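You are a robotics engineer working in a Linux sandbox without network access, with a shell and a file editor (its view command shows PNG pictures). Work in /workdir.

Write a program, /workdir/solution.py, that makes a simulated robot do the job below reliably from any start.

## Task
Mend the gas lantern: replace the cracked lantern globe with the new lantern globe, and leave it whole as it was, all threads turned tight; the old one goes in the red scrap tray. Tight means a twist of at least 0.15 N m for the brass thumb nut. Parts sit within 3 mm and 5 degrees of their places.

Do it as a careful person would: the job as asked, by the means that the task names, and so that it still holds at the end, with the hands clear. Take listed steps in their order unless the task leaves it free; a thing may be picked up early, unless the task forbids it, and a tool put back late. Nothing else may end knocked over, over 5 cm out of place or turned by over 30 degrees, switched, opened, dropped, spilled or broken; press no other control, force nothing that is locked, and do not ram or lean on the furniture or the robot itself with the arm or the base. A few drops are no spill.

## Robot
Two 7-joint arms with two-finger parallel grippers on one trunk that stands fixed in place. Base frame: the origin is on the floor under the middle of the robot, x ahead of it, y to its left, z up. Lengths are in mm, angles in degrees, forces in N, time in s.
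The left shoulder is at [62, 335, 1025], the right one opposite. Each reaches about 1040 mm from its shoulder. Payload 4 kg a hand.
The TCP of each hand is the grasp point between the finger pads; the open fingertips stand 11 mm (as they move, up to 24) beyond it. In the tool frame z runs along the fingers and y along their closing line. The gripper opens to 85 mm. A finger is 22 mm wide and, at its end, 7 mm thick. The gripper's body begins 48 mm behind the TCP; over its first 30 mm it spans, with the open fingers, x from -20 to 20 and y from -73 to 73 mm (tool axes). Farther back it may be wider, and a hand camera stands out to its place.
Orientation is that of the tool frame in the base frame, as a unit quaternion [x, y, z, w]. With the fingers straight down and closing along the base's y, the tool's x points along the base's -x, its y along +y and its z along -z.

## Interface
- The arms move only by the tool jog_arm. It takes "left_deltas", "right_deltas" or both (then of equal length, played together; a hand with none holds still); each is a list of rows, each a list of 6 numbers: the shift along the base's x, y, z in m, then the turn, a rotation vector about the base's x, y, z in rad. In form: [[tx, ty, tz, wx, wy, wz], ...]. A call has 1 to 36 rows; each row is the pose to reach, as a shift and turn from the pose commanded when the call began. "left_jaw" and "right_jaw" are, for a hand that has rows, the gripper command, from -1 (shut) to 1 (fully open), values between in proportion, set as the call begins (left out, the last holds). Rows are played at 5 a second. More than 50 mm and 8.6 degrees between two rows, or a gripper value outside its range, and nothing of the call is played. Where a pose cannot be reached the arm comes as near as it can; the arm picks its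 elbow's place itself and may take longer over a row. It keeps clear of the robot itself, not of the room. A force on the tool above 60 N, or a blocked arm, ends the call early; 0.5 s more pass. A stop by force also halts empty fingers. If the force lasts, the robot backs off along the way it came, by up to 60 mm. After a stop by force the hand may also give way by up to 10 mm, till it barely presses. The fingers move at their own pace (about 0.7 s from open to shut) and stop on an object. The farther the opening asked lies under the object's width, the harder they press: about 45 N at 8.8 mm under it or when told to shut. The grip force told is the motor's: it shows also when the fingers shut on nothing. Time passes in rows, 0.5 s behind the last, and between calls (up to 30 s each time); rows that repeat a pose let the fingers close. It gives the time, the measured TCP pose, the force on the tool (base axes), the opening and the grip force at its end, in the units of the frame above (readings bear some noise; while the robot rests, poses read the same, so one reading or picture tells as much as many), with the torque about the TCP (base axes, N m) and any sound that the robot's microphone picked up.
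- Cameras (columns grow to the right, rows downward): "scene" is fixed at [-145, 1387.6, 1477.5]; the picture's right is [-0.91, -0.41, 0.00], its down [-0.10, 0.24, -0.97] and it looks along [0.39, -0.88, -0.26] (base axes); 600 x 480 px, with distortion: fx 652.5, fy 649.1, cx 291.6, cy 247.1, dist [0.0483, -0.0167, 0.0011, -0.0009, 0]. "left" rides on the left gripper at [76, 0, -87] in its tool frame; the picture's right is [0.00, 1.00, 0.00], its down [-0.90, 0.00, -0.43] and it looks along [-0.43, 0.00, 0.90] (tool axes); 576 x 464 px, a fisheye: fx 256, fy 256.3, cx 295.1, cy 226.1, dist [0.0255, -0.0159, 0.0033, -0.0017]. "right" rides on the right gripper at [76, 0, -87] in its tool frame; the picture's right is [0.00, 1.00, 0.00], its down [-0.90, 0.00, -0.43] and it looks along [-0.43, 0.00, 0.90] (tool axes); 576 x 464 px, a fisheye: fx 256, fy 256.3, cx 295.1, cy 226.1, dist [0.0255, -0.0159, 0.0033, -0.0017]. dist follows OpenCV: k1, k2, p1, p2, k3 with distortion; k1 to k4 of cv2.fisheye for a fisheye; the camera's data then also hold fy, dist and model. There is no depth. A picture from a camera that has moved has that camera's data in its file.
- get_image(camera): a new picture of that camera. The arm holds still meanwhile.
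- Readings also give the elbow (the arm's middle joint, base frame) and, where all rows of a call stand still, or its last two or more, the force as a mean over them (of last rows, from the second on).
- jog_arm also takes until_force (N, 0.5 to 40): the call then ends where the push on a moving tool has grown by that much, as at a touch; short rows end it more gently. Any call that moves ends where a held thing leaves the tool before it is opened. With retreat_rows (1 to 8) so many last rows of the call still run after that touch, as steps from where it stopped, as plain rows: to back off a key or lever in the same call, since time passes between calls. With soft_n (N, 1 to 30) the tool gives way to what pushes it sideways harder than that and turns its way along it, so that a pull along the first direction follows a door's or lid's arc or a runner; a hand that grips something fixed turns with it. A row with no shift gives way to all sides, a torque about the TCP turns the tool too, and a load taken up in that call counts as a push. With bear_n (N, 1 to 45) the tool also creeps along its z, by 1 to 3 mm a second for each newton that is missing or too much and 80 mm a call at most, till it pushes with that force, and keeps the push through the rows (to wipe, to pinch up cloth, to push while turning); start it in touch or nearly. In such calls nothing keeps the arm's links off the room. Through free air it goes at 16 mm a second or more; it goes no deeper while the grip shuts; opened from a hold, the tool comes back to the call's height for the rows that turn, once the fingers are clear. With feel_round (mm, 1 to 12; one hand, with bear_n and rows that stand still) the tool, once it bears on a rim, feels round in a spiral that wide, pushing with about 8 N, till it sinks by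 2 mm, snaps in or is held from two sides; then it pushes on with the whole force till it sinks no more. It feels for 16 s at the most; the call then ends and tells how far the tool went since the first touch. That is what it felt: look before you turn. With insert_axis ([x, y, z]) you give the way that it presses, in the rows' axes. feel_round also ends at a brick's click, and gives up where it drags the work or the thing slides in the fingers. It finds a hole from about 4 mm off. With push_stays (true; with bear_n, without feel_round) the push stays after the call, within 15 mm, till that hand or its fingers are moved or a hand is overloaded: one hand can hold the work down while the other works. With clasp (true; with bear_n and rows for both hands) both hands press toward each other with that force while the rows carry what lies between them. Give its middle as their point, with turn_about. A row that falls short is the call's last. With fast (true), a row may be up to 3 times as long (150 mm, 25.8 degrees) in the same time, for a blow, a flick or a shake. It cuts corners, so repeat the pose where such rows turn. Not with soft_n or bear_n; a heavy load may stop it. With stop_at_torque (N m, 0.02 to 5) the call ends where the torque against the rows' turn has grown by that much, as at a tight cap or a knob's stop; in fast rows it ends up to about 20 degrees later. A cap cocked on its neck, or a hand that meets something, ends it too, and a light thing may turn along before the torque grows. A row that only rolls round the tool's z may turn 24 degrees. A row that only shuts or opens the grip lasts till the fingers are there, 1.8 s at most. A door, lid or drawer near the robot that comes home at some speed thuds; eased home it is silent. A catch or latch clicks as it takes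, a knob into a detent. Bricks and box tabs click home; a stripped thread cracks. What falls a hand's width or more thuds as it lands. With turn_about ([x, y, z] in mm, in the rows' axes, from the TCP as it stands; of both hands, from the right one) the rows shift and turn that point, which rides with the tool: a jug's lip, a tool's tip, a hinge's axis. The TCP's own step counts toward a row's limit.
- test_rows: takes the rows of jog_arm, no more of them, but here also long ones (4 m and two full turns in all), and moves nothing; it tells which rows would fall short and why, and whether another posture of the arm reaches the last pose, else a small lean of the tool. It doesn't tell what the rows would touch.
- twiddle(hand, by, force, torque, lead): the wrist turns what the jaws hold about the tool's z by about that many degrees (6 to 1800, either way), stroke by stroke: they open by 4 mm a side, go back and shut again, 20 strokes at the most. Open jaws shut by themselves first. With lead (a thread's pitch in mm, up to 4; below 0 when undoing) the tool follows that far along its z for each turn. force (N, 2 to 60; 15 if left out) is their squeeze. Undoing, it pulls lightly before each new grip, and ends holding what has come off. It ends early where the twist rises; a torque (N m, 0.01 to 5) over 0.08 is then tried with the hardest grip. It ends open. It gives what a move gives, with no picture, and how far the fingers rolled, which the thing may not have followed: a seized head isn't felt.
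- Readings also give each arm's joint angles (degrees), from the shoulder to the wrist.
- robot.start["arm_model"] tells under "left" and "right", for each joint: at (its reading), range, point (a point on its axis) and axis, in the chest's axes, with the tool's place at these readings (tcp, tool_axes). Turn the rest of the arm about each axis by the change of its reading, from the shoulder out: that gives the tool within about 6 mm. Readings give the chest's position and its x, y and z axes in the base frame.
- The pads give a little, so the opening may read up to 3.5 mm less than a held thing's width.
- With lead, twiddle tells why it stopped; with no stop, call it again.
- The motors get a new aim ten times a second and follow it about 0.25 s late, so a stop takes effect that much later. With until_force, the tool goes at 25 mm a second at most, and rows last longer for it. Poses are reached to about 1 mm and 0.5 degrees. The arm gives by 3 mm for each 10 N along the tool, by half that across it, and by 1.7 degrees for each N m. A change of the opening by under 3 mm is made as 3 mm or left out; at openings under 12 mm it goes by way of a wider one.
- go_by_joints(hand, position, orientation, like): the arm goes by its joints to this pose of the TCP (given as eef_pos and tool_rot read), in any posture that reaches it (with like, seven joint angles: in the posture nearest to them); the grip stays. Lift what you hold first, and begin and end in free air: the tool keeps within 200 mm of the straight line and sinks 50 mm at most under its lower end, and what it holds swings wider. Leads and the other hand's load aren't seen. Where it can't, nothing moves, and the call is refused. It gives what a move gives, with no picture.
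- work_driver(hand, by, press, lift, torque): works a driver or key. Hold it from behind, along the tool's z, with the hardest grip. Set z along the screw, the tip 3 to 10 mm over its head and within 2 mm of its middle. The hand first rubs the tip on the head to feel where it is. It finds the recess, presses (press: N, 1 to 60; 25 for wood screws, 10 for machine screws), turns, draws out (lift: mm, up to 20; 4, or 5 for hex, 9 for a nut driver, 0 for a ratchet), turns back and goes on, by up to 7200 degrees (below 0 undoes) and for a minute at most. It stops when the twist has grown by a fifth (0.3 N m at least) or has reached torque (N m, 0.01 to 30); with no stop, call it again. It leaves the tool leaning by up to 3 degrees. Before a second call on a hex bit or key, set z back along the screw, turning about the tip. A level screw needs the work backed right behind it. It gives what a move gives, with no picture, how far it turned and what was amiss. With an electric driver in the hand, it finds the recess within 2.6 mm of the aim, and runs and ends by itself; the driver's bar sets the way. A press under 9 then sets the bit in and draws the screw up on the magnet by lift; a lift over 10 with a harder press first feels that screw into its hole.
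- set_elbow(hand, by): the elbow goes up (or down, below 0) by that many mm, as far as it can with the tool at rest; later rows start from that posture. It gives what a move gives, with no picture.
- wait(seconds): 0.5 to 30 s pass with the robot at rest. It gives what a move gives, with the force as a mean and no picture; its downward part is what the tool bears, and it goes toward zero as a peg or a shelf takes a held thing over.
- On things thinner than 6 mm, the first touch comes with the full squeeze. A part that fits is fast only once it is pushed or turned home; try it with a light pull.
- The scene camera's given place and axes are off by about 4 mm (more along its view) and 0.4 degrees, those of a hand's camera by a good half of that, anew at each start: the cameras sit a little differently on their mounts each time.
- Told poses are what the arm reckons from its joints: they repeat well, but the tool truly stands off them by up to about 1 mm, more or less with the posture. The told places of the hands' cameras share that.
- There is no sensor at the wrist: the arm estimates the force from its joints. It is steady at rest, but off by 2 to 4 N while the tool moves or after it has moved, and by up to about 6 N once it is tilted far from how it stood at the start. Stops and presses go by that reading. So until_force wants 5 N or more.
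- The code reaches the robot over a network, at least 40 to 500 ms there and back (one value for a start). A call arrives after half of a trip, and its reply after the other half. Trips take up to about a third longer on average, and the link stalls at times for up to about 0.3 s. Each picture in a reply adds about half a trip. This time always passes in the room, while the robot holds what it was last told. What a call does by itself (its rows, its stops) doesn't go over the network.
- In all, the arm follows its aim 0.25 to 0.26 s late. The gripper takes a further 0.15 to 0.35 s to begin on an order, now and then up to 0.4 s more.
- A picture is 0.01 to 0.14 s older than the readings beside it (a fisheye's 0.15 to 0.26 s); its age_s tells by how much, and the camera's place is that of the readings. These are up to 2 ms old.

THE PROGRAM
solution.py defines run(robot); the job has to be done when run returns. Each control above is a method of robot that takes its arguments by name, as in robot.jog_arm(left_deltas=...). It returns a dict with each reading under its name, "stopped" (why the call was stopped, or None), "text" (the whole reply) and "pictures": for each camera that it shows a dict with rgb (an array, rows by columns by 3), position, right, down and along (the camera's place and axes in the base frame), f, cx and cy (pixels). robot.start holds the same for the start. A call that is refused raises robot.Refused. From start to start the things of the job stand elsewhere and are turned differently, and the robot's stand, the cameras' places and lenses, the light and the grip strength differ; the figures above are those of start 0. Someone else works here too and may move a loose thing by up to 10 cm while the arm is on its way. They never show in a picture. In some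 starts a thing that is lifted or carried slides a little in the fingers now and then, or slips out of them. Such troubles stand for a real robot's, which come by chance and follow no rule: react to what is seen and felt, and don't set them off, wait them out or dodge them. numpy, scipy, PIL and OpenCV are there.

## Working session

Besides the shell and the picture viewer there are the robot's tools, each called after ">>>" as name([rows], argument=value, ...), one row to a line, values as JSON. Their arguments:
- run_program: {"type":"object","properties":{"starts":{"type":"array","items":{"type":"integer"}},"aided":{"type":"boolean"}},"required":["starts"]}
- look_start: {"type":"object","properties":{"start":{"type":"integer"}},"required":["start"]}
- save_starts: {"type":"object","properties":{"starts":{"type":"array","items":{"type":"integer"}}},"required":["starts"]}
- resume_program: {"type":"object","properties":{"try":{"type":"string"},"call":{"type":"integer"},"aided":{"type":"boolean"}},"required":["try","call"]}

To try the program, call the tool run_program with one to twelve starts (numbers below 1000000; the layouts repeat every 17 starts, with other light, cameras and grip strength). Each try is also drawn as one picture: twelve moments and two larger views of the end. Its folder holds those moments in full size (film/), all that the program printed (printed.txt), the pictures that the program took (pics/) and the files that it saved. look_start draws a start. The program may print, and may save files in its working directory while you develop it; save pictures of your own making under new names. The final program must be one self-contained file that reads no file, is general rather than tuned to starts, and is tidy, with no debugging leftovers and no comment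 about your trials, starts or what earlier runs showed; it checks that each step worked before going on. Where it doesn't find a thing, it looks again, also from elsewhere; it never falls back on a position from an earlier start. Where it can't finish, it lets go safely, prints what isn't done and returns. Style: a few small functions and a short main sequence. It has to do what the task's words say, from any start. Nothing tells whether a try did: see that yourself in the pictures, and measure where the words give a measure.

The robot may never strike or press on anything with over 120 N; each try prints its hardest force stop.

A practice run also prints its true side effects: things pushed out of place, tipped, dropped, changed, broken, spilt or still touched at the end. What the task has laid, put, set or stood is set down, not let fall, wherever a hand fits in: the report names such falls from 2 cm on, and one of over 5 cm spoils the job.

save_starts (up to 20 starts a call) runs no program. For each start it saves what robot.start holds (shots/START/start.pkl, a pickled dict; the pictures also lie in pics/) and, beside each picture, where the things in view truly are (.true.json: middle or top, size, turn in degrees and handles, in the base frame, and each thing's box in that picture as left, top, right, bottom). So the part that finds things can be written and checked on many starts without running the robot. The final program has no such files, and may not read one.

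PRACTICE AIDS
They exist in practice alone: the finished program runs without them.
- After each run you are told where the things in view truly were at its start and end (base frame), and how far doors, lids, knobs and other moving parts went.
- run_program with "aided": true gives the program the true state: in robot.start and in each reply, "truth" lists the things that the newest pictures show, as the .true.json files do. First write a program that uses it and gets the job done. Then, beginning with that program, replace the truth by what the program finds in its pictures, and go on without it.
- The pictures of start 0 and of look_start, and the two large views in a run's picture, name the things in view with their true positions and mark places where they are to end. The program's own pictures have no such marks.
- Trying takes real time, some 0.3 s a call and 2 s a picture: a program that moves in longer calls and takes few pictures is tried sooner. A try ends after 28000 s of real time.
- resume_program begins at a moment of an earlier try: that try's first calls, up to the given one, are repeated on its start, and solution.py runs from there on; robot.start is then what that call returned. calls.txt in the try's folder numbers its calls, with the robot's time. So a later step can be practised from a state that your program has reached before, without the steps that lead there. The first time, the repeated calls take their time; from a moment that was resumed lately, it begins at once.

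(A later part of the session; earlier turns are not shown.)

```bash
cd /workdir; cat dev/prog.py
```

```text
"""Mend the gas lantern: swap its cracked globe for the new one.

The right hand does the work and finds things with its camera; the left hand
steadies the lantern while the nut is turned.  Lengths are in mm, angles in
degrees.  The place of a thing is the middle of its underside.
"""
from dataclasses import dataclass, replace

import cv2
import numpy as np
from scipy.spatial.transform import Rotation


class Mishap(Exception):
    """A step did not go as it should and has to be tried again."""


@dataclass(frozen=True)
class Part:
    name: str
    outline: tuple              # its rims as seen from above: (height, radius)
    seat: float                 # its height over the bench when it is laid on the lantern
    grip: float                 # the TCP's height over its underside when it is held
    width: float                # the opening when it is held
    thread: float = 0           # how far it screws down from its seat
    lean: float = 0             # the hand leans to stay off the lantern's rod
    tint: complex = None
    distinct: float = .7        # the score that tells it from the lantern's own rims
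    play: tuple = (5, 5, 12)    # how far round it is sought in the fingers

    @property
    def radius(self):
        return max(radius for _, radius in self.outline)

    @property
    def height(self):
        return self.outline[0][0]

    @property
    def jaw(self):
        return self.width + 20


NUT = Part('nut', ((16, 3.25), (16, 13.6)), 204, 27, 27, thread=6, tint=.22 + .48j, play=(0, 0, 12))
HOOD = Part('hood', ((24, 3.25), (24, 15), (0, 44.4)), 174, 37, 29, tint=0j)
NEW_GLOBE = Part('new globe', ((68, 29), (68, 26), (0, 26)), 112, 48, 57.5, lean=30, distinct=.92)
OLD_GLOBE = replace(NEW_GLOBE, name='cracked globe', lean=35)

ROD, TIGHT_NUT, WAIST = 209, 198, 116       # heights over the bench
CANISTER, WAIST_WIDTH = 108, 70             # diameters
ROD_TIP = ((ROD, 1.7), (ROD, 3.3))
LANTERN_TOPS = (ROD_TIP + ((118, 35.2), (112, 30)),     # bare, with a globe on, with the hood on
                ((ROD, 3.3), (180, 29), (180, 26), (112, 26)),
                ROD_TIP + ((198, 15), (174, 44.4)))
PITCH, STROKE, TIGHT = 1, 300, .25          # mm a turn, degrees a stroke, N m
TRAY_SIDE, TRAY_RIM, TRAY_FLOOR = 130, 22, 4
PURPLE, RED = .25 - .45j, .66 + 0j
NOMINAL_BENCH = 860                         # its true height is measured by touch

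SHUT_TIPS = 24.3                            # shut fingertips stand this far beyond the TCP
CAMERA = np.array([76., 0, -87])            # in the tool frame
STANDBY = np.array([330., 380, 1200])
HOLD_HEADING, HOLD_LEAN = 125, -66
BESIDE = np.array([-10., -220, 0])          # from the lantern to the right hand's part of the bench
DETOURS = np.array([[0, -320, 0], [-20, -220, 0], [0, -110, 0], [-70, 0, 0], [0, 110, 0], [0, 220, 0]])
SURE = .72                                  # an outline with this score is really there
TRIES = 6


# ---------------------------------------------------------------- geometry

def up(height):
    return np.array([0., 0., height])


def apart(a, b):
    """Level distance."""
    return np.linalg.norm((a - b)[..., :2], axis=-1)


def bearing(vector):
    return np.degrees(np.arctan2(vector[1], vector[0]))


def attitude(heading, lean):
    """Fingers down and the camera toward heading, then the fingers tipped that way by lean."""
    return Rotation.from_euler('xyz', [180, -lean, heading], degrees=True)


def circle(height, radius, count=32):
    angles = np.linspace(0, 2 * np.pi, count + 1)
    return np.c_[radius * np.cos(angles), radius * np.sin(angles), np.full(count + 1, height)]


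def lattice(span, step):
    """Points that fill a box of these half sizes, as an array over x, y and z."""
    axes = [np.arange(-(half // step), half // step + 1) * step for half in span]
    return np.stack(np.meshgrid(*axes, indexing='ij'), -1)


# ------------------------------------------------------------------ vision

def pixels(picture, points):
    """Where points show in a fisheye picture, as column + 1j * row."""
    axes = np.array([picture['right'], picture['down'], picture['along']])
    x, y, z = np.moveaxis((points - picture['position']) @ axes.T, -1, 0)
    off_axis = np.hypot(x, y) + 1e-9
    angle = np.arctan2(off_axis, z)
    scale = angle * np.polyval([*picture['dist'][::-1], 1], angle ** 2) / off_axis
    return picture['cx'] + picture['f'] * scale * x + 1j * (picture['cy'] + picture['fy'] * scale * y)


def sample(image, at):
    return cv2.remap(image, at.real.astype(np.float32), at.imag.astype(np.float32), cv2.INTER_LINEAR)


def tints(picture, points):
    """Colours at a grid of points, whatever the brightness: log R/G + 1j * log G/B."""
    red, green, blue = cv2.split(np.log(sample(picture['rgb'], pixels(picture, points)) + 15.))
    return red - green + 1j * (green - blue)


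def edges(picture):
    """Strength and doubled direction of the edges, evened out for local contrast."""
    red, green, blue = cv2.split(np.log(picture['rgb'].astype(np.float32) + 15))
    layers = np.dstack([(red + 2 * green + blue) / 4, blue - red, 2 * (green - red)])
    layers = cv2.GaussianBlur(layers, (0, 0), .7)
    slope = (cv2.Scharr(layers, -1, 1, 0) + 1j * cv2.Scharr(layers, -1, 0, 1)) / 32
    contrast = cv2.GaussianBlur((abs(slope) ** 2).sum(2), (0, 0), 2.5) + .012 ** 2
    field = (slope ** 2).sum(2) / contrast
    field /= np.sqrt(abs(field) + 1e-9)
    return np.dstack([field.real, field.imag]).astype(np.float32)


def rim_scores(picture, field, rim, places):
    """How well the picture's edges run along a rim put at each of the places."""
    at = pixels(picture, places[:, None] + circle(*rim, 32 if rim[1] > 5 else 16))
    tangent = np.exp(2j * np.angle(np.gradient(at, axis=1)))
    edge = sample(field, at)
    return -(edge[..., 0] * tangent.real + edge[..., 1] * tangent.imag).mean(1)


def anywhere(places):
    return True


def fit(picture, outline, guess, span, allowed=anywhere):
    """The allowed place within span of guess where an outline fits best, and its score."""
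    field = edges(picture)
    step = np.linalg.norm(guess + up(outline[0][0]) - picture['position']) / picture['f']
    for _ in range(3):
        places = guess + lattice(span, step).reshape(-1, 3)
        scores = np.hstack([allowed(some) * np.mean([rim_scores(picture, field, rim, some) for rim in outline], 0)
                            for some in np.array_split(places, len(places) // 20000 + 1)])
        guess = places[scores.argmax()]
        span, step = np.sign(span) * step * 1.5, step / 3
    return guess, scores.max()


def sight(picture, part, guess, span, allowed=anywhere, sure=SURE):
    """The part's place within span of guess, or None if it is not to be seen there."""
    place, score = fit(picture, part.outline, guess, span, allowed)
    top = tints(picture, place + circle(part.height, 9)[None])
    right_colour = part.tint is None or np.median(abs(top - part.tint)) < .2
    return place if score > sure and right_colour else None


def cluttered(picture, points):
    """For each row of points, the share that shows lantern or leaflet rather than bench or tray."""
    tint = tints(picture, points)
    return np.mean((tint.real < .12) | (tint.imag < -.15), axis=1)


def patch(picture, tint, size, guess):
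    """The patch of a colour, on the level of guess, that is nearest in size: its middle and its misfit."""
    plan = guess + lattice((260, 360, 0), 2)[:, :, 0]
    mask = cv2.medianBlur((abs(tints(picture, plan) - tint) < .17).astype(np.uint8), 5)
    found = [(guess, size)]
    for border in cv2.findContours(mask, cv2.RETR_EXTERNAL, cv2.CHAIN_APPROX_SIMPLE)[0]:
        (column, row), sides, _ = cv2.minAreaRect(border)
        found.append((plan[0, 0] + [2 * row, 2 * column, 0], abs(2 * np.array(sides) - size).max()))
    return min(found, key=lambda candidate: candidate[1])


def bare_bench(picture, middle):
    """A grid of points round middle, and how much bare wood surrounds each."""
    plan = middle + lattice((120, 190, 0), 2)[:, :, 0]
    tint = tints(picture, plan)
    shade = np.log(sample(picture['rgb'], pixels(picture, plan))[..., 1] + 15.)
    wood = np.median(tint.real) + 1j * np.median(tint.imag)
    bare = (abs(tint - wood) < .1) & (abs(shade - np.median(shade)) < .3)
    bare = np.pad(cv2.medianBlur(bare.astype(np.uint8), 21), 1)
    return plan, 2 * cv2.distanceTransform(bare, cv2.DIST_L2, 5)[1:-1, 1:-1]


def roomy_heading(picture, place, lean, easiest):
    """The heading that keeps the hand's bulk best off the lantern and the leaflet."""
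    blocks = (((20, 80, 0), up(-55)), ((30, 30, 0), CAMERA), ((40, 40, 0), up(-150)))
    bulk = np.vstack([middle + lattice(span, 10).reshape(-1, 3) for span, middle in blocks])
    turns = np.arange(-4, 5) * 15 if lean else np.arange(-10, 11) * 15
    below = place + np.array([attitude(easiest + turn, lean).apply(bulk) for turn in turns]) * [1, 1, 0]
    return easiest + turns[np.argmin(cluttered(picture, below) + abs(turns) / 2000)]


# -------------------------------------------------------------------- arms

class Arm:
    def __init__(self, robot, name):
        self.robot, self.name = robot, name
        self.side = 1 if name == 'left' else -1
        self.shoulder = np.array([62., 335 * self.side, 1025])
        self.load = None
        self.read(robot.start)

    def read(self, reply):
        """Take in the readings.  The heading is counted on through whole turns of the wrist."""
        self.position = np.array(reply[f'{self.name}_eef_pos'], float)
        self.rotation = Rotation.from_quat(reply[f'{self.name}_tool_rot'])
        self.width = reply[f'{self.name}_width']
        ahead, across, along = self.rotation.as_matrix().T
        rough = self.outward(self.position) - self.side * reply[f'{self.name}_joint angles'][6]
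        self.heading = rough + (bearing(across) + 90 - rough + 180) % 360 - 180
        self.lean = np.degrees(np.arctan2(ahead[2], -along[2]))

    def outward(self, place):
        """The heading with the wrist in the middle of its range."""
        return bearing(place - self.shoulder)

    def move(self, shift=np.zeros(3), heading=None, lean=None, jaw=None, step=35, turn=7.5, **stops):
        """Shift and turn the tool in rows of step and turn; tell whether the move was stopped."""
        now = np.array([self.heading, self.lean])
        change = np.array([now[0] if heading is None else heading, now[1] if lean is None else lean]) - now
        if np.linalg.norm(change) > 36 * turn:
            self.move(shift / 2, *(now + change / 2), jaw=jaw, step=step)
            return self.move(shift / 2, heading, lean, step=step)
        origin = attitude(*now) if lean is None else self.rotation
        count = min(36, 1 + int(max(np.linalg.norm(shift) / step, np.linalg.norm(change) / turn)))
        rows, last = [], np.zeros(3)
        for share in np.arange(1, count + 1) / count:
            short = (attitude(*(now + share * change)) * origin.inv()).as_rotvec()
            long = short * (1 - 2 * np.pi / max(np.linalg.norm(short), 1e-9))
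            last = min(short, long, key=lambda way: np.linalg.norm(way - last))
            rows.append([*(share * shift / 1000), *last])
        orders = {f'{self.name}_deltas': rows, **stops}
        if jaw is not None:
            orders[f'{self.name}_jaw'] = min(1, jaw / 42.5 - 1)
            self.load = None
        reply = self.robot.jog_arm(**orders)
        self.read(reply)
        if self.load and (self.width < self.load.width - 8 or 'left the tool' in reply['text']):
            lost, self.load = self.load, None
            raise Mishap(f'the {lost.name} slipped out')
        if reply['stopped'] and not stops:
            raise Mishap(f'the {self.name} arm was stopped')
        return bool(reply['stopped'])

    def go(self, position, heading=None, lean=None, **options):
        return self.move(position - self.position, heading, lean, **options)

    def feel(self, position):
        """Creep toward a position; tell whether something was touched on the way."""
        return self.go(position, step=3, until_force=6)

    def grasp(self, part):
        self.move(jaw=0)
        if abs(self.width - part.width) > 5:
            raise Mishap(f'the fingers missed the {part.name}')


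# ----------------------------------------------------------------- the job

class Mender:
    def __init__(self, robot):
        self.robot = robot
        self.left, self.right = Arm(robot, 'left'), Arm(robot, 'right')
        self.picture = robot.start['pictures']['right']
        self.camera_error = np.zeros(3)
        self.in_hand = np.zeros(3)      # the held part's place in the tool frame
        self.places = {}                # where each part was last known to be
        ahead = np.array([self.right.position[0] + 200, 0, NOMINAL_BENCH])
        self.lantern = patch(self.picture, PURPLE, CANISTER, ahead + up(50))[0] - up(50)
        self.tray = patch(robot.start['pictures']['left'], RED, TRAY_SIDE, self.lantern)[0]

    def attempt(self, step, *arguments):
        """Do a step, starting over with an empty hand when it goes wrong."""
        for _ in range(TRIES):
            try:
                self.let_go()
                step(*arguments)
                return True
            except (Mishap, self.robot.Refused) as mishap:
                print(f'Mishap: {mishap}.')
        return False

    # Looking

    def overhead(self, place):
        """The TCP's position over a place at which the hand and its load clear the lantern."""
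        hang = -self.right.rotation.apply(self.in_hand)[2] if self.right.load else 0
        return np.array([*place[:2], self.lantern[2] + ROD + max(hang, 37) + 22])

    def rise(self):
        if self.right.position[2] < self.overhead(self.right.position)[2] - 3:
            self.right.go(self.overhead(self.right.position))

    def snap(self):
        picture = self.robot.get_image(camera='right')['pictures']['right']
        position = picture['position'] + self.right.rotation.apply(self.camera_error)
        self.picture = {**picture, 'position': position}
        return self.picture

    def look(self, place):
        """A picture from straight above a place."""
        arm = self.right
        lean = arm.load.lean if arm.load else 30 * (apart(place, arm.shoulder) > 640)
        camera = attitude(arm.outward(place), lean).apply(CAMERA)
        self.rise()
        arm.go(self.overhead(place - camera), arm.outward(place), lean, jaw=None if arm.load else 85)
        return self.snap()

    def views(self, place):
        """Pictures of a place, first from above it and then from elsewhere."""
        others = sorted(self.lantern + DETOURS, key=lambda other: apart(other, place))
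        return (self.look(spot) for spot in [place, *others])

    def on_lantern(self, place):
        return place[2] > self.lantern[2] + WAIST / 2

    def others_on_bench(self, part):
        return {other: place for other, place in self.places.items()
                if other != part and not self.on_lantern(place)}

    def find_lantern(self):
        for picture in self.views(self.lantern):
            for reach in (12, 120):
                fits = [fit(picture, top, self.lantern, (reach, reach, 0)) for top in LANTERN_TOPS]
                place, score = max(fits, key=lambda found: found[1])
                if score > SURE:
                    if apart(place, picture['position']) > 12:
                        picture = self.look(place)
                    self.lantern = fit(picture, ROD_TIP, place, (4, 4, 0))[0]
                    return self.lantern
        raise Mishap('the lantern was not found')

    def find_tray(self):
        """Look at the tray from a little short of it, so that the fingers do not hide it."""
        outward = self.tray - self.right.shoulder
        for picture in self.views(self.tray - 150 * outward / np.linalg.norm(outward)):
            rim = np.array([*self.tray[:2], self.lantern[2] + TRAY_RIM])
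            middle, misfit = patch(picture, RED, TRAY_SIDE, rim)
            if misfit < 25:
                self.tray = middle - up(TRAY_RIM - TRAY_FLOOR)
                return self.tray
        raise Mishap('the tray was not found')

    def sight_on_bench(self, part):
        """The part's place on the stretch of bench that the last picture shows, or None."""
        def allowed(places):
            free = [apart(places, place) > other.radius for other, place in self.others_on_bench(part).items()]
            around = places[:, None] + circle(0, part.radius + 8, 8)
            return np.all([*free, cluttered(self.picture, around) < .6], axis=0)

        below = np.array([*self.picture['position'][:2], self.lantern[2]])
        return sight(self.picture, part, below, (130, 150, 0), allowed)

    def seek_on_bench(self, part):
        for _ in self.views(self.places[part]):
            place = self.sight_on_bench(part)
            if place is not None and apart(place, self.picture['position']) > 40:
                place = sight(self.look(place), part, place, (8, 8, 0))
            if place is not None:
                return place

    def seek_on_lantern(self, part):
        seat = self.find_lantern() + up(part.seat - part.thread / 2)
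        return sight(self.picture, part, seat, (5, 5, part.thread), sure=part.distinct)

    def find(self, part):
        """Look for a part, first where it was last known to be."""
        searches = (self.seek_on_lantern, self.seek_on_bench)
        for seek in searches if self.on_lantern(self.places[part]) else reversed(searches):
            place = seek(part)
            if place is not None:
                self.places[part] = place
                return place
        raise Mishap(f'the {part.name} was not found')

    def felt_bench(self):
        """The bench's height, as a touch on the top of the tight nut gives it."""
        arm, reach = self.right, TIGHT_NUT + NUT.height + SHUT_TIPS
        arm.go(self.overhead(self.find_lantern()), jaw=0)
        if not arm.feel(self.lantern + up(reach - 15)):
            raise Mishap('the nut was not felt')
        height = arm.position[2] - reach
        self.rise()
        return height

    def calibrate(self):
        """Work out how the camera sits on the hand from views of the nut from all sides."""
        arm, nut = self.right, self.lantern + up(TIGHT_NUT)
        terms, seen = [], []
        for turn, back in ((70, 1), (0, 1), (-70, 1), (-150, 0), (-50, 0), (50, 0), (150, 0)):
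            heading = arm.outward(nut) + turn
            camera = attitude(heading, 0).apply(CAMERA) * [1, 1, 0]
            arm.go(nut + up(50) - back * camera, heading, 0, jaw=NUT.jaw)
            place = sight(self.snap(), NUT, nut, (10, 10, 0))
            if place is None:
                raise Mishap('the nut was lost from sight')
            ray = place + up(NUT.height) - self.picture['position']
            along_ray = np.c_[np.eye(2), -ray[:2] / ray[2]]
            terms.append(np.c_[np.eye(2), -along_ray @ arm.rotation.as_matrix()])
            seen.append(place[:2])
        solution, misfit = np.linalg.lstsq(np.vstack(terms), np.hstack(seen), rcond=None)[:2]
        if misfit[0] > 10:
            raise Mishap('the views of the nut disagree')
        self.camera_error += solution[2:]

    def survey(self):
        """Learn where everything is before anything is taken apart."""
        self.stand_off()
        self.lantern[2] = self.felt_bench()
        self.calibrate()
        self.places = {part: self.lantern + up(part.seat) for part in (NUT, HOOD, OLD_GLOBE)}
        self.places[NEW_GLOBE] = self.lantern + BESIDE
        self.find(NEW_GLOBE)
        self.find_tray()

    # The left hand

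    def steady(self):
        """Take hold of the lantern by the gallery under its globe."""
        self.stand_off()
        forward = attitude(HOLD_HEADING, HOLD_LEAN).apply([0, 0, 1])
        for gap, height, lean in ((200, 60, -50), (60, 0, HOLD_LEAN), (60, 0, HOLD_LEAN), (3, 0, HOLD_LEAN)):
            position = self.find_lantern() + up(WAIST + height) - gap * forward
            self.left.go(position, HOLD_HEADING, lean, step=max(15, gap / 5))
        self.left.move(jaw=0)
        if abs(self.left.width - WAIST_WIDTH) > 5:
            raise Mishap('the left hand missed the lantern')

    def stand_off(self):
        """Take the left hand off the lantern and out of the way."""
        arm = self.left
        arm.move(jaw=85)
        if apart(arm.position, self.lantern) < 100:
            back = arm.rotation.apply([0, 0, -1])
            arm.move(60 * back, step=20)
            arm.move(140 * back + up(60), HOLD_HEADING, -50)
        arm.go(STANDBY, HOLD_HEADING, -20)

    # Taking and putting

    def tcp_for(self, place):
        """The TCP's position that has the held part at a place."""
        return place - self.right.rotation.apply(self.in_hand)

    def gauge(self, part, play):
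        """See how the part sits in the fingers; tell whether it sits upright."""
        arm = self.right
        place, _ = fit(self.snap(), part.outline, arm.position + arm.rotation.apply(self.in_hand), play)
        place = sight(self.picture, part, place, (3, 3, 0))
        if place is not None:
            self.in_hand = arm.rotation.inv().apply(place - arm.position)
        return place is not None

    def reach_for(self, part):
        """Find a part and shut the fingers on it."""
        arm, place = self.right, self.find(part)
        heading = arm.outward(place)
        if not self.on_lantern(place):
            heading = roomy_heading(self.picture, place, part.lean, heading)
        arm.go(self.overhead(place), heading, part.lean, jaw=part.jaw)
        arm.go(place + up(part.grip + 40))
        closer = sight(self.snap(), part, place, (12, 12, 0), sure=.6)
        if closer is None:
            raise Mishap(f'the {part.name} is no longer where it was')
        if not self.on_lantern(place):
            place = closer
        arm.go(place + up(part.grip + 40))
        arm.feel(place + up(part.grip))
        if arm.position[2] > place[2] + part.grip + 4:
            raise Mishap(f'the way to the {part.name} is blocked')
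        arm.grasp(part)
        self.in_hand = arm.rotation.inv().apply(place - arm.position)

    def take(self, part):
        """Lift a part from wherever it is."""
        arm = self.right
        self.reach_for(part)
        self.gauge(part, (6, 6, 0))
        if part.thread and self.on_lantern(self.places[part]):
            self.unscrew()
        arm.load, gripped_at = part, arm.position
        if arm.feel(gripped_at + up(30)):
            arm.go(gripped_at)
            arm.load = None
            raise Mishap(f'the {part.name} is stuck')
        arm.go(self.overhead(arm.position), step=10)

    def bring(self, part, place, heading):
        """Carry a part by the short way to above a place."""
        if not self.right.load:
            self.take(part)
        self.right.go(self.overhead(place), heading, part.lean, step=20)
        self.places[part] = place

    def lower(self, place, height):
        """Let the held part down on a place from a height; tell how far off the place it came to rest."""
        arm = self.right
        arm.go(self.tcp_for(place + up(height)))
        touched = arm.feel(self.tcp_for(place - up(10)))
        return abs(arm.position[2] - self.tcp_for(place)[2]) if touched else np.inf

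    def set_down(self, part, place):
        """Put a part down on a place that the last picture shows."""
        self.bring(part, place, roomy_heading(self.picture, place, part.lean, self.right.outward(place)))
        if self.lower(place, 75) > 17:
            raise Mishap(f'the {part.name} found no room to stand')
        self.right.move(jaw=part.jaw)
        self.rise()

    def park(self, part):
        """Put a part on bare bench beside the lantern."""
        middle = self.lantern + BESIDE
        plan, room = bare_bench(self.look(middle), middle)
        margins = [room - part.radius - 18, apart(plan, self.lantern) - 145, 0 * room]
        for other, place in self.others_on_bench(part).items():
            seen = self.sight_on_bench(other) if apart(place, middle) < 200 else None
            self.places[other] = place if seen is None else seen
            margins.append(apart(plan, self.places[other]) - 90)
        merit = np.min(margins, axis=0) - apart(plan, self.lantern) / 20
        self.set_down(part, plan.reshape(-1, 3)[merit.argmax()])

    def scrap(self, part):
        self.set_down(part, self.find_tray())
        if apart(self.find(part), self.find_tray()) > TRAY_SIDE / 2:
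            raise Mishap(f'the {part.name} is not in the tray')

    def seat(self, part):
        """Put a part on the lantern, feeling round a little if it does not go down."""
        arm, height = self.right, ROD + 12 - part.seat
        place = self.find_lantern() + up(part.seat)
        self.bring(part, place, arm.outward(place))
        for nudge in np.vstack([np.zeros((2, 3)), circle(0, 1.4, 6)[1:]]):
            arm.go(self.tcp_for(place + up(height)))
            if not self.gauge(part, part.play):
                raise Mishap(f'the {part.name} sits askew in the fingers')
            if self.lower(place + nudge, height) < 3:
                break
        else:
            raise Mishap(f'the {part.name} does not go down on its seat')
        arm.move(jaw=part.jaw)
        if apart(self.find(part), self.lantern) > 3:
            raise Mishap(f'the {part.name} is off its seat')

    def let_go(self):
        """Empty the right hand, setting down what it still holds, and lift it clear."""
        arm = self.right
        if arm.load:
            self.park(arm.load)
        elif arm.width > 5 and arm.position[2] < self.overhead(arm.position)[2] - 3:
            arm.move(jaw=arm.width + 20)
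        self.rise()

    # The nut

    def regrip_nut(self, turn):
        """Grip the nut anew, with the wrist this far from the middle of its range."""
        arm = self.right
        arm.move(jaw=NUT.width + 11)
        arm.move(heading=arm.outward(arm.position) + turn, turn=23)
        arm.grasp(NUT)

    def unscrew(self):
        """Turn the nut till a light pull finds it free."""
        arm = self.right
        for _ in range(14):
            self.regrip_nut(-STROKE / 2)
            arm.move(up(PITCH * STROKE / 360), arm.heading + STROKE, turn=12)
            height = arm.position[2]
            arm.move(up(4), step=2)
            if arm.position[2] > height + 2.5:
                return
            arm.move(up(-4))
        raise Mishap('the nut does not come off')

    def screw_on(self, nut):
        """Put the nut on the rod, run it down and tighten it."""
        arm = self.right
        self.seat(nut)
        self.reach_for(nut)
        for _ in range(6):
            self.regrip_nut(STROKE / 2)
            arm.move(up(-3))
            if arm.move(up(-PITCH * STROKE / 360), arm.heading - STROKE, turn=23, stop_at_torque=.4):
                break
            arm.move(up(3))
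        for _ in range(6):
            reply = self.robot.twiddle(hand='right', by=720, force=15, torque=TIGHT, lead=PITCH)
            arm.read(reply)
            if 'torque asked for' in reply['text'] and abs(reply['fingers rolled']) < 10:
                break
        else:
            raise Mishap('the nut does not get tight')
        self.let_go()
        if abs(self.felt_bench() - self.lantern[2]) > 2:
            raise Mishap('the nut is not as far down as it was')

    def withdraw(self):
        self.stand_off()
        self.right.go(self.lantern + [-160, -100, 320], 0, 0)


def run(robot):
    mender = Mender(robot)
    steps = (
        ('find the things', mender.survey),
        ('hold the lantern', mender.steady),
        ('take off the nut', mender.park, NUT),
        ('let go of the lantern', mender.stand_off),
        ('take off the hood', mender.park, HOOD),
        ('put the cracked globe in the tray', mender.scrap, OLD_GLOBE),
        ('fit the new globe', mender.seat, NEW_GLOBE),
        ('put the hood back', mender.seat, HOOD),
        ('hold the lantern again', mender.steady),
        ('screw the nut tight', mender.screw_on, NUT),
    )
    for number, (_, *step) in enumerate(steps):
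        if not mender.attempt(*step):
            print('Not done:', '; '.join(name for name, *_ in steps[number:]))
            break
    if not mender.attempt(mender.withdraw):
        print('Not done: take the hands clear')
```

```bash
cd /workdir; cat dev/wrap.py; cat dev/sh.py; ls runs | tail -30; ls runs/016_start27 runs/016_start27/film
```

```text
# ---- development wrapper
import pickle, time as _time
np.set_printoptions(suppress=True, precision=1)
_LOG = open('log.txt', 'w'); _say = print; _T = {}; _S = dict(t=0, n=0, step='', m=None, low=[])
_H = {'nut': 8, 'hood': 12, 'new globe': 34, 'cracked globe': 34}
_N = {'nut': 'brass thumb nut', 'hood': 'lantern hood', 'new globe': 'new lantern globe', 'cracked globe': 'cracked lantern globe'}
def _log(*a): _say(*a, file=_LOG, flush=True)
def print(*a): _say(f"[{_S['t']:.0f} {_S['step']}]", *a); _log('####', *a)
def _true(name):
    t = _T.get(_N[name])
    return '' if t is None else (np.array(t['centre']) - up(_H[name]), t['tilt'], round(_S['t'] - t['at']))
class _Proxy:
    def __init__(s, r): s.r = r; s.start = r.start; s.Refused = r.Refused; s.calls = 0; s.note(r.start)
    def note(s, rep):
        _S['t'] = rep.get('time_s', _S['t'])
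        if 'right_eef_pos' in rep: s.last = rep
        for t in rep.get('truth') or []:
            if 'centre' in t: _T[t['name']] = dict(t, at=_S['t'])
    def __getattr__(s, name):
        def call(**kw):
            s.calls += 1
            rep = getattr(s.r, name)(**kw); s.note(rep)
            if name == 'get_image':
                _S['n'] += 1; p = rep['pictures'][kw['camera']]
                pickle.dump(dict(pic={k: v for k, v in p.items() if k != 'rgb'}, truth=dict(_T), err=_S['m'].camera_error if _S['m'] else 0,
                                 read={k: v for k, v in s.last.items() if k not in ('pictures', 'truth')}), open(f"q{_S['n']:03d}.pkl", 'wb'))
                cv2.imwrite(f"q{_S['n']:03d}.png", p['rgb'][..., ::-1]); _log(f"  pic {_S['n']} call {s.calls}")
                return rep
            h = 'left' if 'left_deltas' in kw or kw.get('hand') == 'left' else 'right'
            m = Rotation.from_quat(rep[h + '_tool_rot']).as_matrix().T
            extra = [l for l in rep['text'].split('\n') if not l.startswith(('time_s', 'left_', 'right_', 'chest', 'right joints', 'left joints', 'taken', 'stops so far'))]
            _log(f"c{s.calls} {rep['time_s']} {h[0]}", np.array(rep[h + '_eef_pos']), f"h{(bearing(m[1]) + 270) % 360 - 180:.0f} l{np.degrees(np.arctan2(m[0][2], -m[2][2])):.0f}",
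                 'w', rep[h + '_width'], 'F', np.array(rep[h + '_wrist_force']), 'j', np.round(rep[h + '_joint angles']).astype(int),
                 {k: v for k, v in kw.items() if 'deltas' not in k and 'jaw' not in k} or '', 'STOP' if rep['stopped'] else '',
                 ' | '.join(e for e in extra if 'changed by as much' not in e)[:200])
            return rep
        return call
_fit, _sight, _run, _attempt, _init = fit, sight, run, Mender.attempt, Mender.__init__
def fit(picture, outline, *a):
    place, score = _fit(picture, outline, *a); _S['score'] = score
    if outline in LANTERN_TOPS or outline == ROD_TIP:
        g = _T.get('purple gas lantern')
        _log('    top', LANTERN_TOPS.index(outline) if outline != ROD_TIP else 'tip', place, f'{score:.2f}', '' if not g or outline != ROD_TIP else ('err', (place - g['centre'])[:2], g['tilt']))
    return place, score
def sight(picture, part, *a, **k):
    place = _sight(picture, part, *a, **k); t = _true(part.name)
    _log('    sight', part.name, a[1], place, f"{_S['score']:.2f}", '' if not t else f'true {t[0]} tilt {t[1]} age {t[2]}' if place is None else f'err {place - t[0]} tilt {t[1]} age {t[2]}')
    if place is not None: _S['low'].append((round(_S['score'] - k.get('sure', SURE), 2), part.name, _S['n']))
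    return place
def attempt(s, step, *a):
    _S['step'] = step.__name__ + ' ' + ' '.join(getattr(x, 'name', None) or x.__name__ for x in a); _log('==', _S['step'])
    def logged(*a):
        try: step(*a)
        except Mishap as m:
            if 'slipped' in str(m): print('TCP', s.right.position - s.lantern)
            raise
    return _attempt(s, logged, *a)
_gauge = Mender.gauge
def gauge(s, part, play):
    a = s.right.rotation.apply(s.in_hand); ok = _gauge(s, part, play); d = s.right.rotation.apply(s.in_hand) - a; _log('    gauge', part.name, d, ok)
    if np.linalg.norm(d) > 4: print('SLIDE', d)
    return ok
Mender.gauge = gauge
def init(s, r): _init(s, r); _S['m'] = s
_lower = Mender.lower
def lower(s, place, h):
    name = s.right.load.name; r = _lower(s, place, h); _log('    lower', name, place - s.lantern, f'{r:.1f} signed {s.right.position[2] - s.tcp_for(place)[2]:.1f}'); return r
Mender.attempt, Mender.__init__, Mender.lower = attempt, init, lower
def run(robot):
    p = _Proxy(robot); _run(p); m = _S['m']
    print('cam', m.camera_error, 'bench', round(m.lantern[2], 1), 'pics', _S['n'], 'margins', [(float(a), b, c) for a, b, c in sorted(_S['low'])[:2]], 'cpu', round(_time.process_time()))
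import re,sys
t=open(f'/workdir/runs/{sys.argv[1]}/log.txt').read().split('\n'); a,b=float(sys.argv[2]),float(sys.argv[3]); on=a<=0
for l in t:
    m=re.match(r'c\d+ (\d+\.\d) ',l)
    if m: on=a<=float(m.group(1))<=b
    if on and not re.match(r'    top \d',l):
        l=re.sub(r' +',' ',l).replace(' tilt 0 age 0','').replace("'until_force'","uf").replace('[ ','[')
        if len(sys.argv)<5: l=re.sub(r' j \[.*?\]','',l)
        print(l[:170])
009_start4
010_start1
010_start8
011_start2
011_start3
012_start10
012_start11
012_start12
012_start5
012_start6
012_start7
012_start8
012_start9
013_start12
014_start13
014_start14
015_start17
015_start18
015_start19
015_start20
015_start21
015_start22
015_start23
015_start24
016_start21
016_start25
016_start26
016_start27
016_start28
016_start29
runs/016_start27:
calls.txt
film
film.png
log.txt
pics
printed.txt
q001.pkl
q001.png
q002.pkl
q002.png
q003.pkl
q003.png
q004.pkl
q004.png
q005.pkl
q005.png
q006.pkl
q006.png
q007.pkl
q007.png
q008.pkl
q008.png
q009.pkl
q009.png
q010.pkl
q010.png
q011.pkl
q011.png
q012.pkl
q012.png
q013.pkl
q013.png
q014.pkl
q014.png
q015.pkl
q015.png
q016.pkl
q016.png
q017.pkl
q017.png
q018.pkl
q018.png
q019.pkl
q019.png
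q020.pkl
q020.png
q021.pkl
q021.png
q022.pkl
q022.png
q023.pkl
q023.png
q024.pkl
q024.png
q025.pkl
q025.png
q026.pkl
q026.png
q027.pkl
q027.png
q028.pkl
q028.png
q029.pkl
q029.png
q030.pkl
q030.png
q031.pkl
q031.png
q032.pkl
q032.png
q033.pkl
q033.png
q034.pkl
q034.png
q035.pkl
q035.png
q036.pkl
q036.png
q037.pkl
q037.png
q038.pkl
q038.png
q039.pkl
q039.png
q040.pkl
q040.png
q041.pkl
q041.png
q042.pkl
q042.png
q043.pkl
q043.png
q044.pkl
q044.png
q045.pkl
q045.png
q046.pkl
q046.png
q047.pkl
q047.png
q048.pkl
q048.png
q049.pkl
q049.png
q050.pkl
q050.png
q051.pkl
q051.png
q052.pkl
q052.png
q053.pkl
q053.png
q054.pkl
q054.png
q055.pkl
q055.png
q056.pkl
q056.png
q057.pkl
q057.png
q058.pkl
q058.png
q059.pkl
q059.png
q060.pkl
q060.png
q061.pkl
q061.png
q062.pkl
q062.png
q063.pkl
q063.png
q064.pkl
q064.png
q065.pkl
q065.png
solution.py

runs/016_start27/film:
00_0s.png
01_22s.png
02_48s.png
03_64s.png
04_87s.png
05_109s.png
06_142s.png
07_170s.png
08_220s.png
09_259s.png
10_327s.png
11_383s.png
```

```bash
cd /workdir; cat runs/016_start27/printed.txt; grep -n "slipped" -B22 -A6 runs/016_start27/log.txt | cut -c1-260 | head -80; echo ------; cat runs/016_start21/printed.txt; grep -n "slipped" -B14 -A3 runs/016_start21/log.txt | cut -c1-260 | head -80
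```

```text
[236 park nut] TCP [ -49.1 -115.5  267.8]
[236 park nut] Mishap: the nut slipped out.
[263 park nut] Mishap: the nut was not found.
[291 park nut] Mishap: the nut was not found.
[318 park nut] Mishap: the nut was not found.
[344 park nut] Mishap: the nut was not found.
[371 park nut] Mishap: the nut was not found.
[371 park nut] Not done: take off the nut; let go of the lantern; take off the hood; put the cracked globe in the tray; fit the new globe; put the hood back; hold the lantern again; screw the nut tight
[383 withdraw ] cam [-4.5  0.1  3.2] bench 859.7 pics 65 margins [(0.28, 'new globe', 10), (0.28, 'new globe', 48)] cpu 24
131-c87 178.0 r [ 555.1  -50.3 1089.1] h180 l-0 w 27.6 F [-1.8  2.6  0.5] j [ 29  37  -2  45   1  97 150]   
132-c88 179.3 r [ 554.6  -50.9 1089.4] h180 l-0 w 38.4 F [-3.3  0.  -1.3] j [ 29  37  -2  46   2  97 150]   
133-c89 185.1 r [ 554.6  -50.9 1088.9] h-120 l-0 w 38.4 F [ 0.8  1.4 -0.2] j [  50   43   57   47  -36  104 -131]   
134-c90 186.4 r [ 554.8  -51.2 1089.9] h-120 l-0 w 27.6 F [1.7 1.6 0.5] j [  50   43   57   47  -36  103 -131]   
135-c91 192.3 r [ 554.3  -49.8 1090.7] h-180 l-0 w 27.6 F [-1.7  1.3  4.1] j [ 29  38   0  45   0  97 150]   
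136-c92 193.6 r [ 554.5  -49.8 1090.8] h-180 l-0 w 27.6 F [-0.2  2.4 -6.7] j [ 29  38   0  45   0  98 150]   
137-c93 195.3 r [ 554.6  -49.9 1090.7] h-180 l-0 w 27.6 F [-1.   1.6  2.6] j [ 29  37   0  45   0  97 150]   
138-c94 197.3 r [ 554.5  -50.3 1090. ] h-180 l-0 w 38.4 F [-1.5  0.4 -0.1] j [ 29  37   0  45   0  97 150]   
139-c95 203.1 r [ 554.6  -49.3 1090.2] h-120 l-0 w 38.4 F [-1.   1.1  0.9] j [  50   43   59   47  -38  104 -130]   
140-c96 204.4 r [ 555.3  -50.9 1090.5] h-120 l-0 w 25.9 F [2.1 1.3 0.6] j [  50   43   59   47  -37  104 -130]   
141-c97 210.3 r [ 554.6  -50.3 1091.3] h-180 l-0 w 25.9 F [0.4 2.1 0.8] j [ 30  38   1  45   0  98 151]   
142-c98 211.6 r [ 555.   -50.3 1091.3] h-180 l0 w 25.9 F [ 0.   2.2 -6.2] j [ 30  38   1  44   0  98 151]   
143-c99 212.5 r [ 554.8  -50.6 1091.3] h-180 l-0 w 25.9 F [0.  3.5 0.2] j [ 30  38   1  45   0  98 151]   
144-c100 213.8 r [ 554.8  -50.6 1091.5] h-180 l-0 w 37.6 F [-1.8  0.6 -0.2] j [ 30  38   1  45   0  98 151]   
145-c101 219.5 r [ 554.3  -50.7 1090.8] h-121 l0 w 37.6 F [-0.4 -0.3 -1.8] j [  51   44   63   46  -40  105 -130]   
146-c102 221.0 r [ 555.   -51.  1091.3] h-120 l0 w 27.6 F [ 0.2  1.9 -0.5] j [  51   44   62   46  -40  105 -129]   
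147-c103 226.9 r [ 554.5  -50.7 1091.6] h180 l-0 w 27.6 F [-2.   1.7 -0.4] j [ 31  37   5  45  -3  98 152]   
148-c104 228.2 r [ 554.5  -50.7 1094.9] h180 l-0 w 27.6 F [-2.3  1.3 -2.2] j [ 31  37   5  44  -3  98 152]   
149-c105 231.1 r [ 554.6  -50.7 1125.7] h180 l-0 w 27.6 F [-1.   1.2 -1.3] j [ 31  39   5  36  -3 105 152] {'until_force': 6}  
150-c106 232.0 r [ 554.5  -50.6 1127.5] h180 l-0 w 27.6 F [-2.   1.2 -0.4] j [ 31  39   5  36  -3 106 152]   
151-c107 236.2 r [ 506.3 -165.7 1127.5] h50 l-0 w 0.0 F [-0.5  3.2 -1. ] j [ 39  24  32  64 -12  96  40]  STOP heard: thud, thud | stopped in row 18 (right hand): the held thing left the tool; the commanded pose is now the measured one
152-#### TCP [ -49.1 -115.5  267.8]
153:#### Mishap: the nut slipped out.
154-c108 238.1 r [ 469.9 -280.5 1128.2] h8 l0 w 84.8 F [-0.2  3.2  1.1] j [ 37  15  42  77 -10  92  11]   
155-  pic 21 call 109
156-    sight new globe (130, 150, 0) [ 555.4 -170.7  859.7] 1.01 err [-0.6  1.3 -0.3] tilt 0 age 0
157-c110 241.8 r [ 490.   -88.9 1127.5] h30 l0 w 84.8 F [-1.   0.7 -1.6] j [ 47  27  33  60 -14  97  11]   
158-  pic 22 call 111
159-    top 0 [555.  -49.7 859.7] 0.71 
------
[229 park nut] TCP [ -0.2  -0.2 261.6]
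[229 park nut] Mishap: the nut slipped out.
[497 screw_on nut] TCP [ -37.7 -106.8  266.9]
[497 screw_on nut] Mishap: the nut slipped out.
[520 screw_on nut] Mishap: the nut was not found.
[542 screw_on nut] Mishap: the nut was not found.
[566 screw_on nut] Mishap: the nut was not found.
[589 screw_on nut] Mishap: the nut was not found.
[612 screw_on nut] Mishap: the nut was not found.
[612 screw_on nut] Not done: screw the nut tight
[622 withdraw ] cam [-1.  -0.7 -0.1] bench 859.5 pics 100 margins [(0.16, 'hood', 28), (0.16, 'new globe', 41)] cpu 28
137-c93 194.0 r [ 505.2  -50.  1089.5] h-177 l0 w 27.6 F [-2.  -0.5 -0.2] j [ 28  31  -8  57   4  92 148]   
138-c94 195.3 r [ 506.   -50.5 1089.7] h-177 l0 w 38.5 F [-0.5 -1.1 -0.1] j [ 28  31  -8  57   4  92 148]   
139-c95 201.0 r [ 505.3  -50.1 1090.2] h-117 l-0 w 38.5 F [-0.8  0.  -0.3] j [  59   37   59   60  -31   98 -128]   
140-c96 202.5 r [ 504.9  -49.6 1089.8] h-117 l-0 w 26.0 F [-2.9  0.8  0.4] j [  59   37   59   60  -31   98 -128]   
141-c97 208.4 r [ 505.   -49.7 1090.5] h-177 l0 w 26.0 F [-1.2  0.  -1.5] j [ 29  30  -6  57   3  92 149]   
142-c98 209.7 r [ 505.6  -50.4 1090.7] h-177 l0 w 26.0 F [ -0.6  -0.2 -11.2] j [ 29  31  -6  57   3  92 149]   
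143-c99 210.7 r [ 505.3  -49.6 1090.4] h-177 l0 w 26.0 F [-1.4 -0.1 -1.9] j [ 29  31  -6  57   3  92 149]   
144-c100 212.0 r [ 505.8  -49.9 1090.1] h-177 l0 w 37.7 F [-0.1 -0.1 -0.9] j [ 29  31  -6  57   3  92 149]   
145-c101 217.7 r [ 506.1  -50.2 1090.4] h-117 l-0 w 37.7 F [ 0.8 -1.1  0.1] j [  60   38   61   59  -33   98 -127]   
146-c102 219.2 r [ 504.7  -50.  1090.7] h-117 l-0 w 27.6 F [-1.6 -0.7  0.4] j [  60   38   61   59  -33   99 -127]   
147-c103 225.2 r [ 505.   -50.2 1090.8] h-177 l-0 w 27.6 F [-2.2  0.6  0. ] j [ 30  30  -4  58   2  92 149]   
148-c104 226.6 r [ 505.8  -50.6 1095. ] h-177 l-0 w 27.6 F [-0.1  0.2 -0.7] j [ 30  30  -4  57   2  93 149]   
149-c105 229.1 r [ 505.1  -50.6 1121.1] h-177 l-0 w 0.0 F [ 0.1 -0.3 -0.8] j [ 30  31  -4  52   2  98 149] {'until_force': 6} STOP stopped in row 10 (right hand): the held thing left the tool; the commanded pose is now the measured one
150-#### TCP [ -0.2  -0.2 261.6]
151:#### Mishap: the nut slipped out.
152-c106 230.0 r [ 505.1  -50.8 1127.6] h-177 l-0 w 0.0 F [ 0.  -0.4  0.1] j [ 30  31  -4  50   2  99 149]   
153-c107 235.6 r [ 420.3 -281.1 1127.5] h8 l0 w 85.3 F [ 0.2 -0.6 -1.4] j [31  6 27 85 -3 89  5]   
154-  pic 21 call 108
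--
376-c239 476.9 r [ 434.  -247.7 1127.8] h13 l0 w 47.3 F [0.4 0.5 0.1] j [13  9  1 81  0 90  1]   
377-c240 478.8 r [ 434.4 -247.6  926.2] h13 l-0 w 47.3 F [ 0.2  0.5 -0.2] j [ 12  18   0 108   0  53   1]   
378-  pic 54 call 241
379-    sight nut (12, 12, 0) [ 434.4 -247.9  859.5] 1.30 err [ 0.4  0.1 -0.5] tilt 0 age 0
380-c242 480.0 r [ 434.3 -247.5  926.7] h13 l0 w 47.3 F [ 0.2  0.3 -0.1] j [ 12  18   0 108   0  53   1]   
381-c243 483.5 r [ 434.6 -247.9  886.7] h13 l-0 w 47.3 F [-0.1 -0.7  1. ] j [ 12  22   0 112   0  46   1] {'until_force': 6}  
382-c244 485.5 r [ 434.5 -247.9  886.9] h13 l-0 w 27.6 F [-0.2 -0.6  0.9] j [ 12  22   0 112   0  46   1]   
383-  pic 55 call 245
384-    sight nut (3, 3, 0) [ 434.6 -248.3  859.5] 1.26 err [ 0.6 -0.3 -0.5] tilt 0 age 0
385-    gauge nut [ 0.2 -0.4  0. ] True
386-c246 489.0 r [ 434.3 -248.6  917.4] h13 l0 w 27.6 F [ 0.2 -1.3 -1.8] j [ 12  19   0 110   0  52   1] {'until_force': 6}  
387-c247 494.9 r [ 435.6 -247.9 1126.2] h13 l-0 w 27.6 F [-0.3 -0.9 -1.5] j [12 10  0 81  0 89  1]   
388-c248 497.0 r [ 466.6 -157.3 1126.4] h22 l0 w 0.0 F [ 0.5 -1.8 -0.4] j [20 18 -4 70  1 92 -2]  STOP heard: thud, thud | stopped in row 6 (right hand): the held thing left the tool; the commanded pose is now the measured one
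389-#### TCP [ -37.7 -106.8  266.9]
390:#### Mishap: the nut slipped out.
391-c249 498.3 r [ 440.2  -91.4 1127.9] h33 l-0 w 80.1 F [-0.1 -1.6 -0.2] j [27 19 -8 68  3 93 -2]   
392-  pic 56 call 250
393-    top 0 [504.4 -49.8 859.5] 0.77 
```

```bash
cd /workdir; grep -H "slipped\|TCP\|SLIDE" runs/01[2-6]*/printed.txt | cut -c1-160
```

```text
runs/012_start10/printed.txt:SLIDE nut low 207.1 [ 0.1 -0.3 -9.2] tilt 0
runs/012_start5/printed.txt:SLIDE new over 324.5 [-0.6 -0.3 -2.2] tilt 1
runs/012_start5/printed.txt:SLIDE new over 326.1 [-1.   0.6  1.5] tilt 1
runs/012_start6/printed.txt:SLIDE cracked low 282.4 [-2.2  0.2  2. ] tilt 0
runs/012_start7/printed.txt:SLIDE cracked low 247.0 [-1.5  0.1 -1.3] tilt 0
runs/012_start7/printed.txt:SLIDE hood aim 305.6 [1.2 0.  6.2] tilt 0
runs/012_start8/printed.txt:SLIDE hood carry 217.6 [-0.3  0.8  7.5] tilt 0
runs/012_start8/printed.txt:SLIDE hood low 219.8 [-0.7 -1.3 -1.1] tilt 0
runs/012_start9/printed.txt:SLIDE hood low 224.3 [-0.2  0.2  7.4] tilt 0
runs/014_start13/printed.txt:[216 carry nut park] Mishap: the nut slipped out.
runs/014_start13/printed.txt:[403 carry hood seat] Mishap: the hood slipped out.
runs/015_start19/printed.txt:[436 carry hood seat] Mishap: the hood slipped out.
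runs/015_start21/printed.txt:[403 carry hood seat] Mishap: the hood slipped out.
runs/015_start21/printed.txt:[430 carry hood seat] Mishap: the hood slipped out.
runs/016_start21/printed.txt:[229 park nut] TCP [ -0.2  -0.2 261.6]
runs/016_start21/printed.txt:[229 park nut] Mishap: the nut slipped out.
runs/016_start21/printed.txt:[497 screw_on nut] TCP [ -37.7 -106.8  266.9]
runs/016_start21/printed.txt:[497 screw_on nut] Mishap: the nut slipped out.
runs/016_start27/printed.txt:[236 park nut] TCP [ -49.1 -115.5  267.8]
runs/016_start27/printed.txt:[236 park nut] Mishap: the nut slipped out.
runs/016_start29/printed.txt:[365 seat hood] TCP [  24.2 -199.9  101.1]
runs/016_start29/printed.txt:[365 seat hood] Mishap: the hood slipped out.
```

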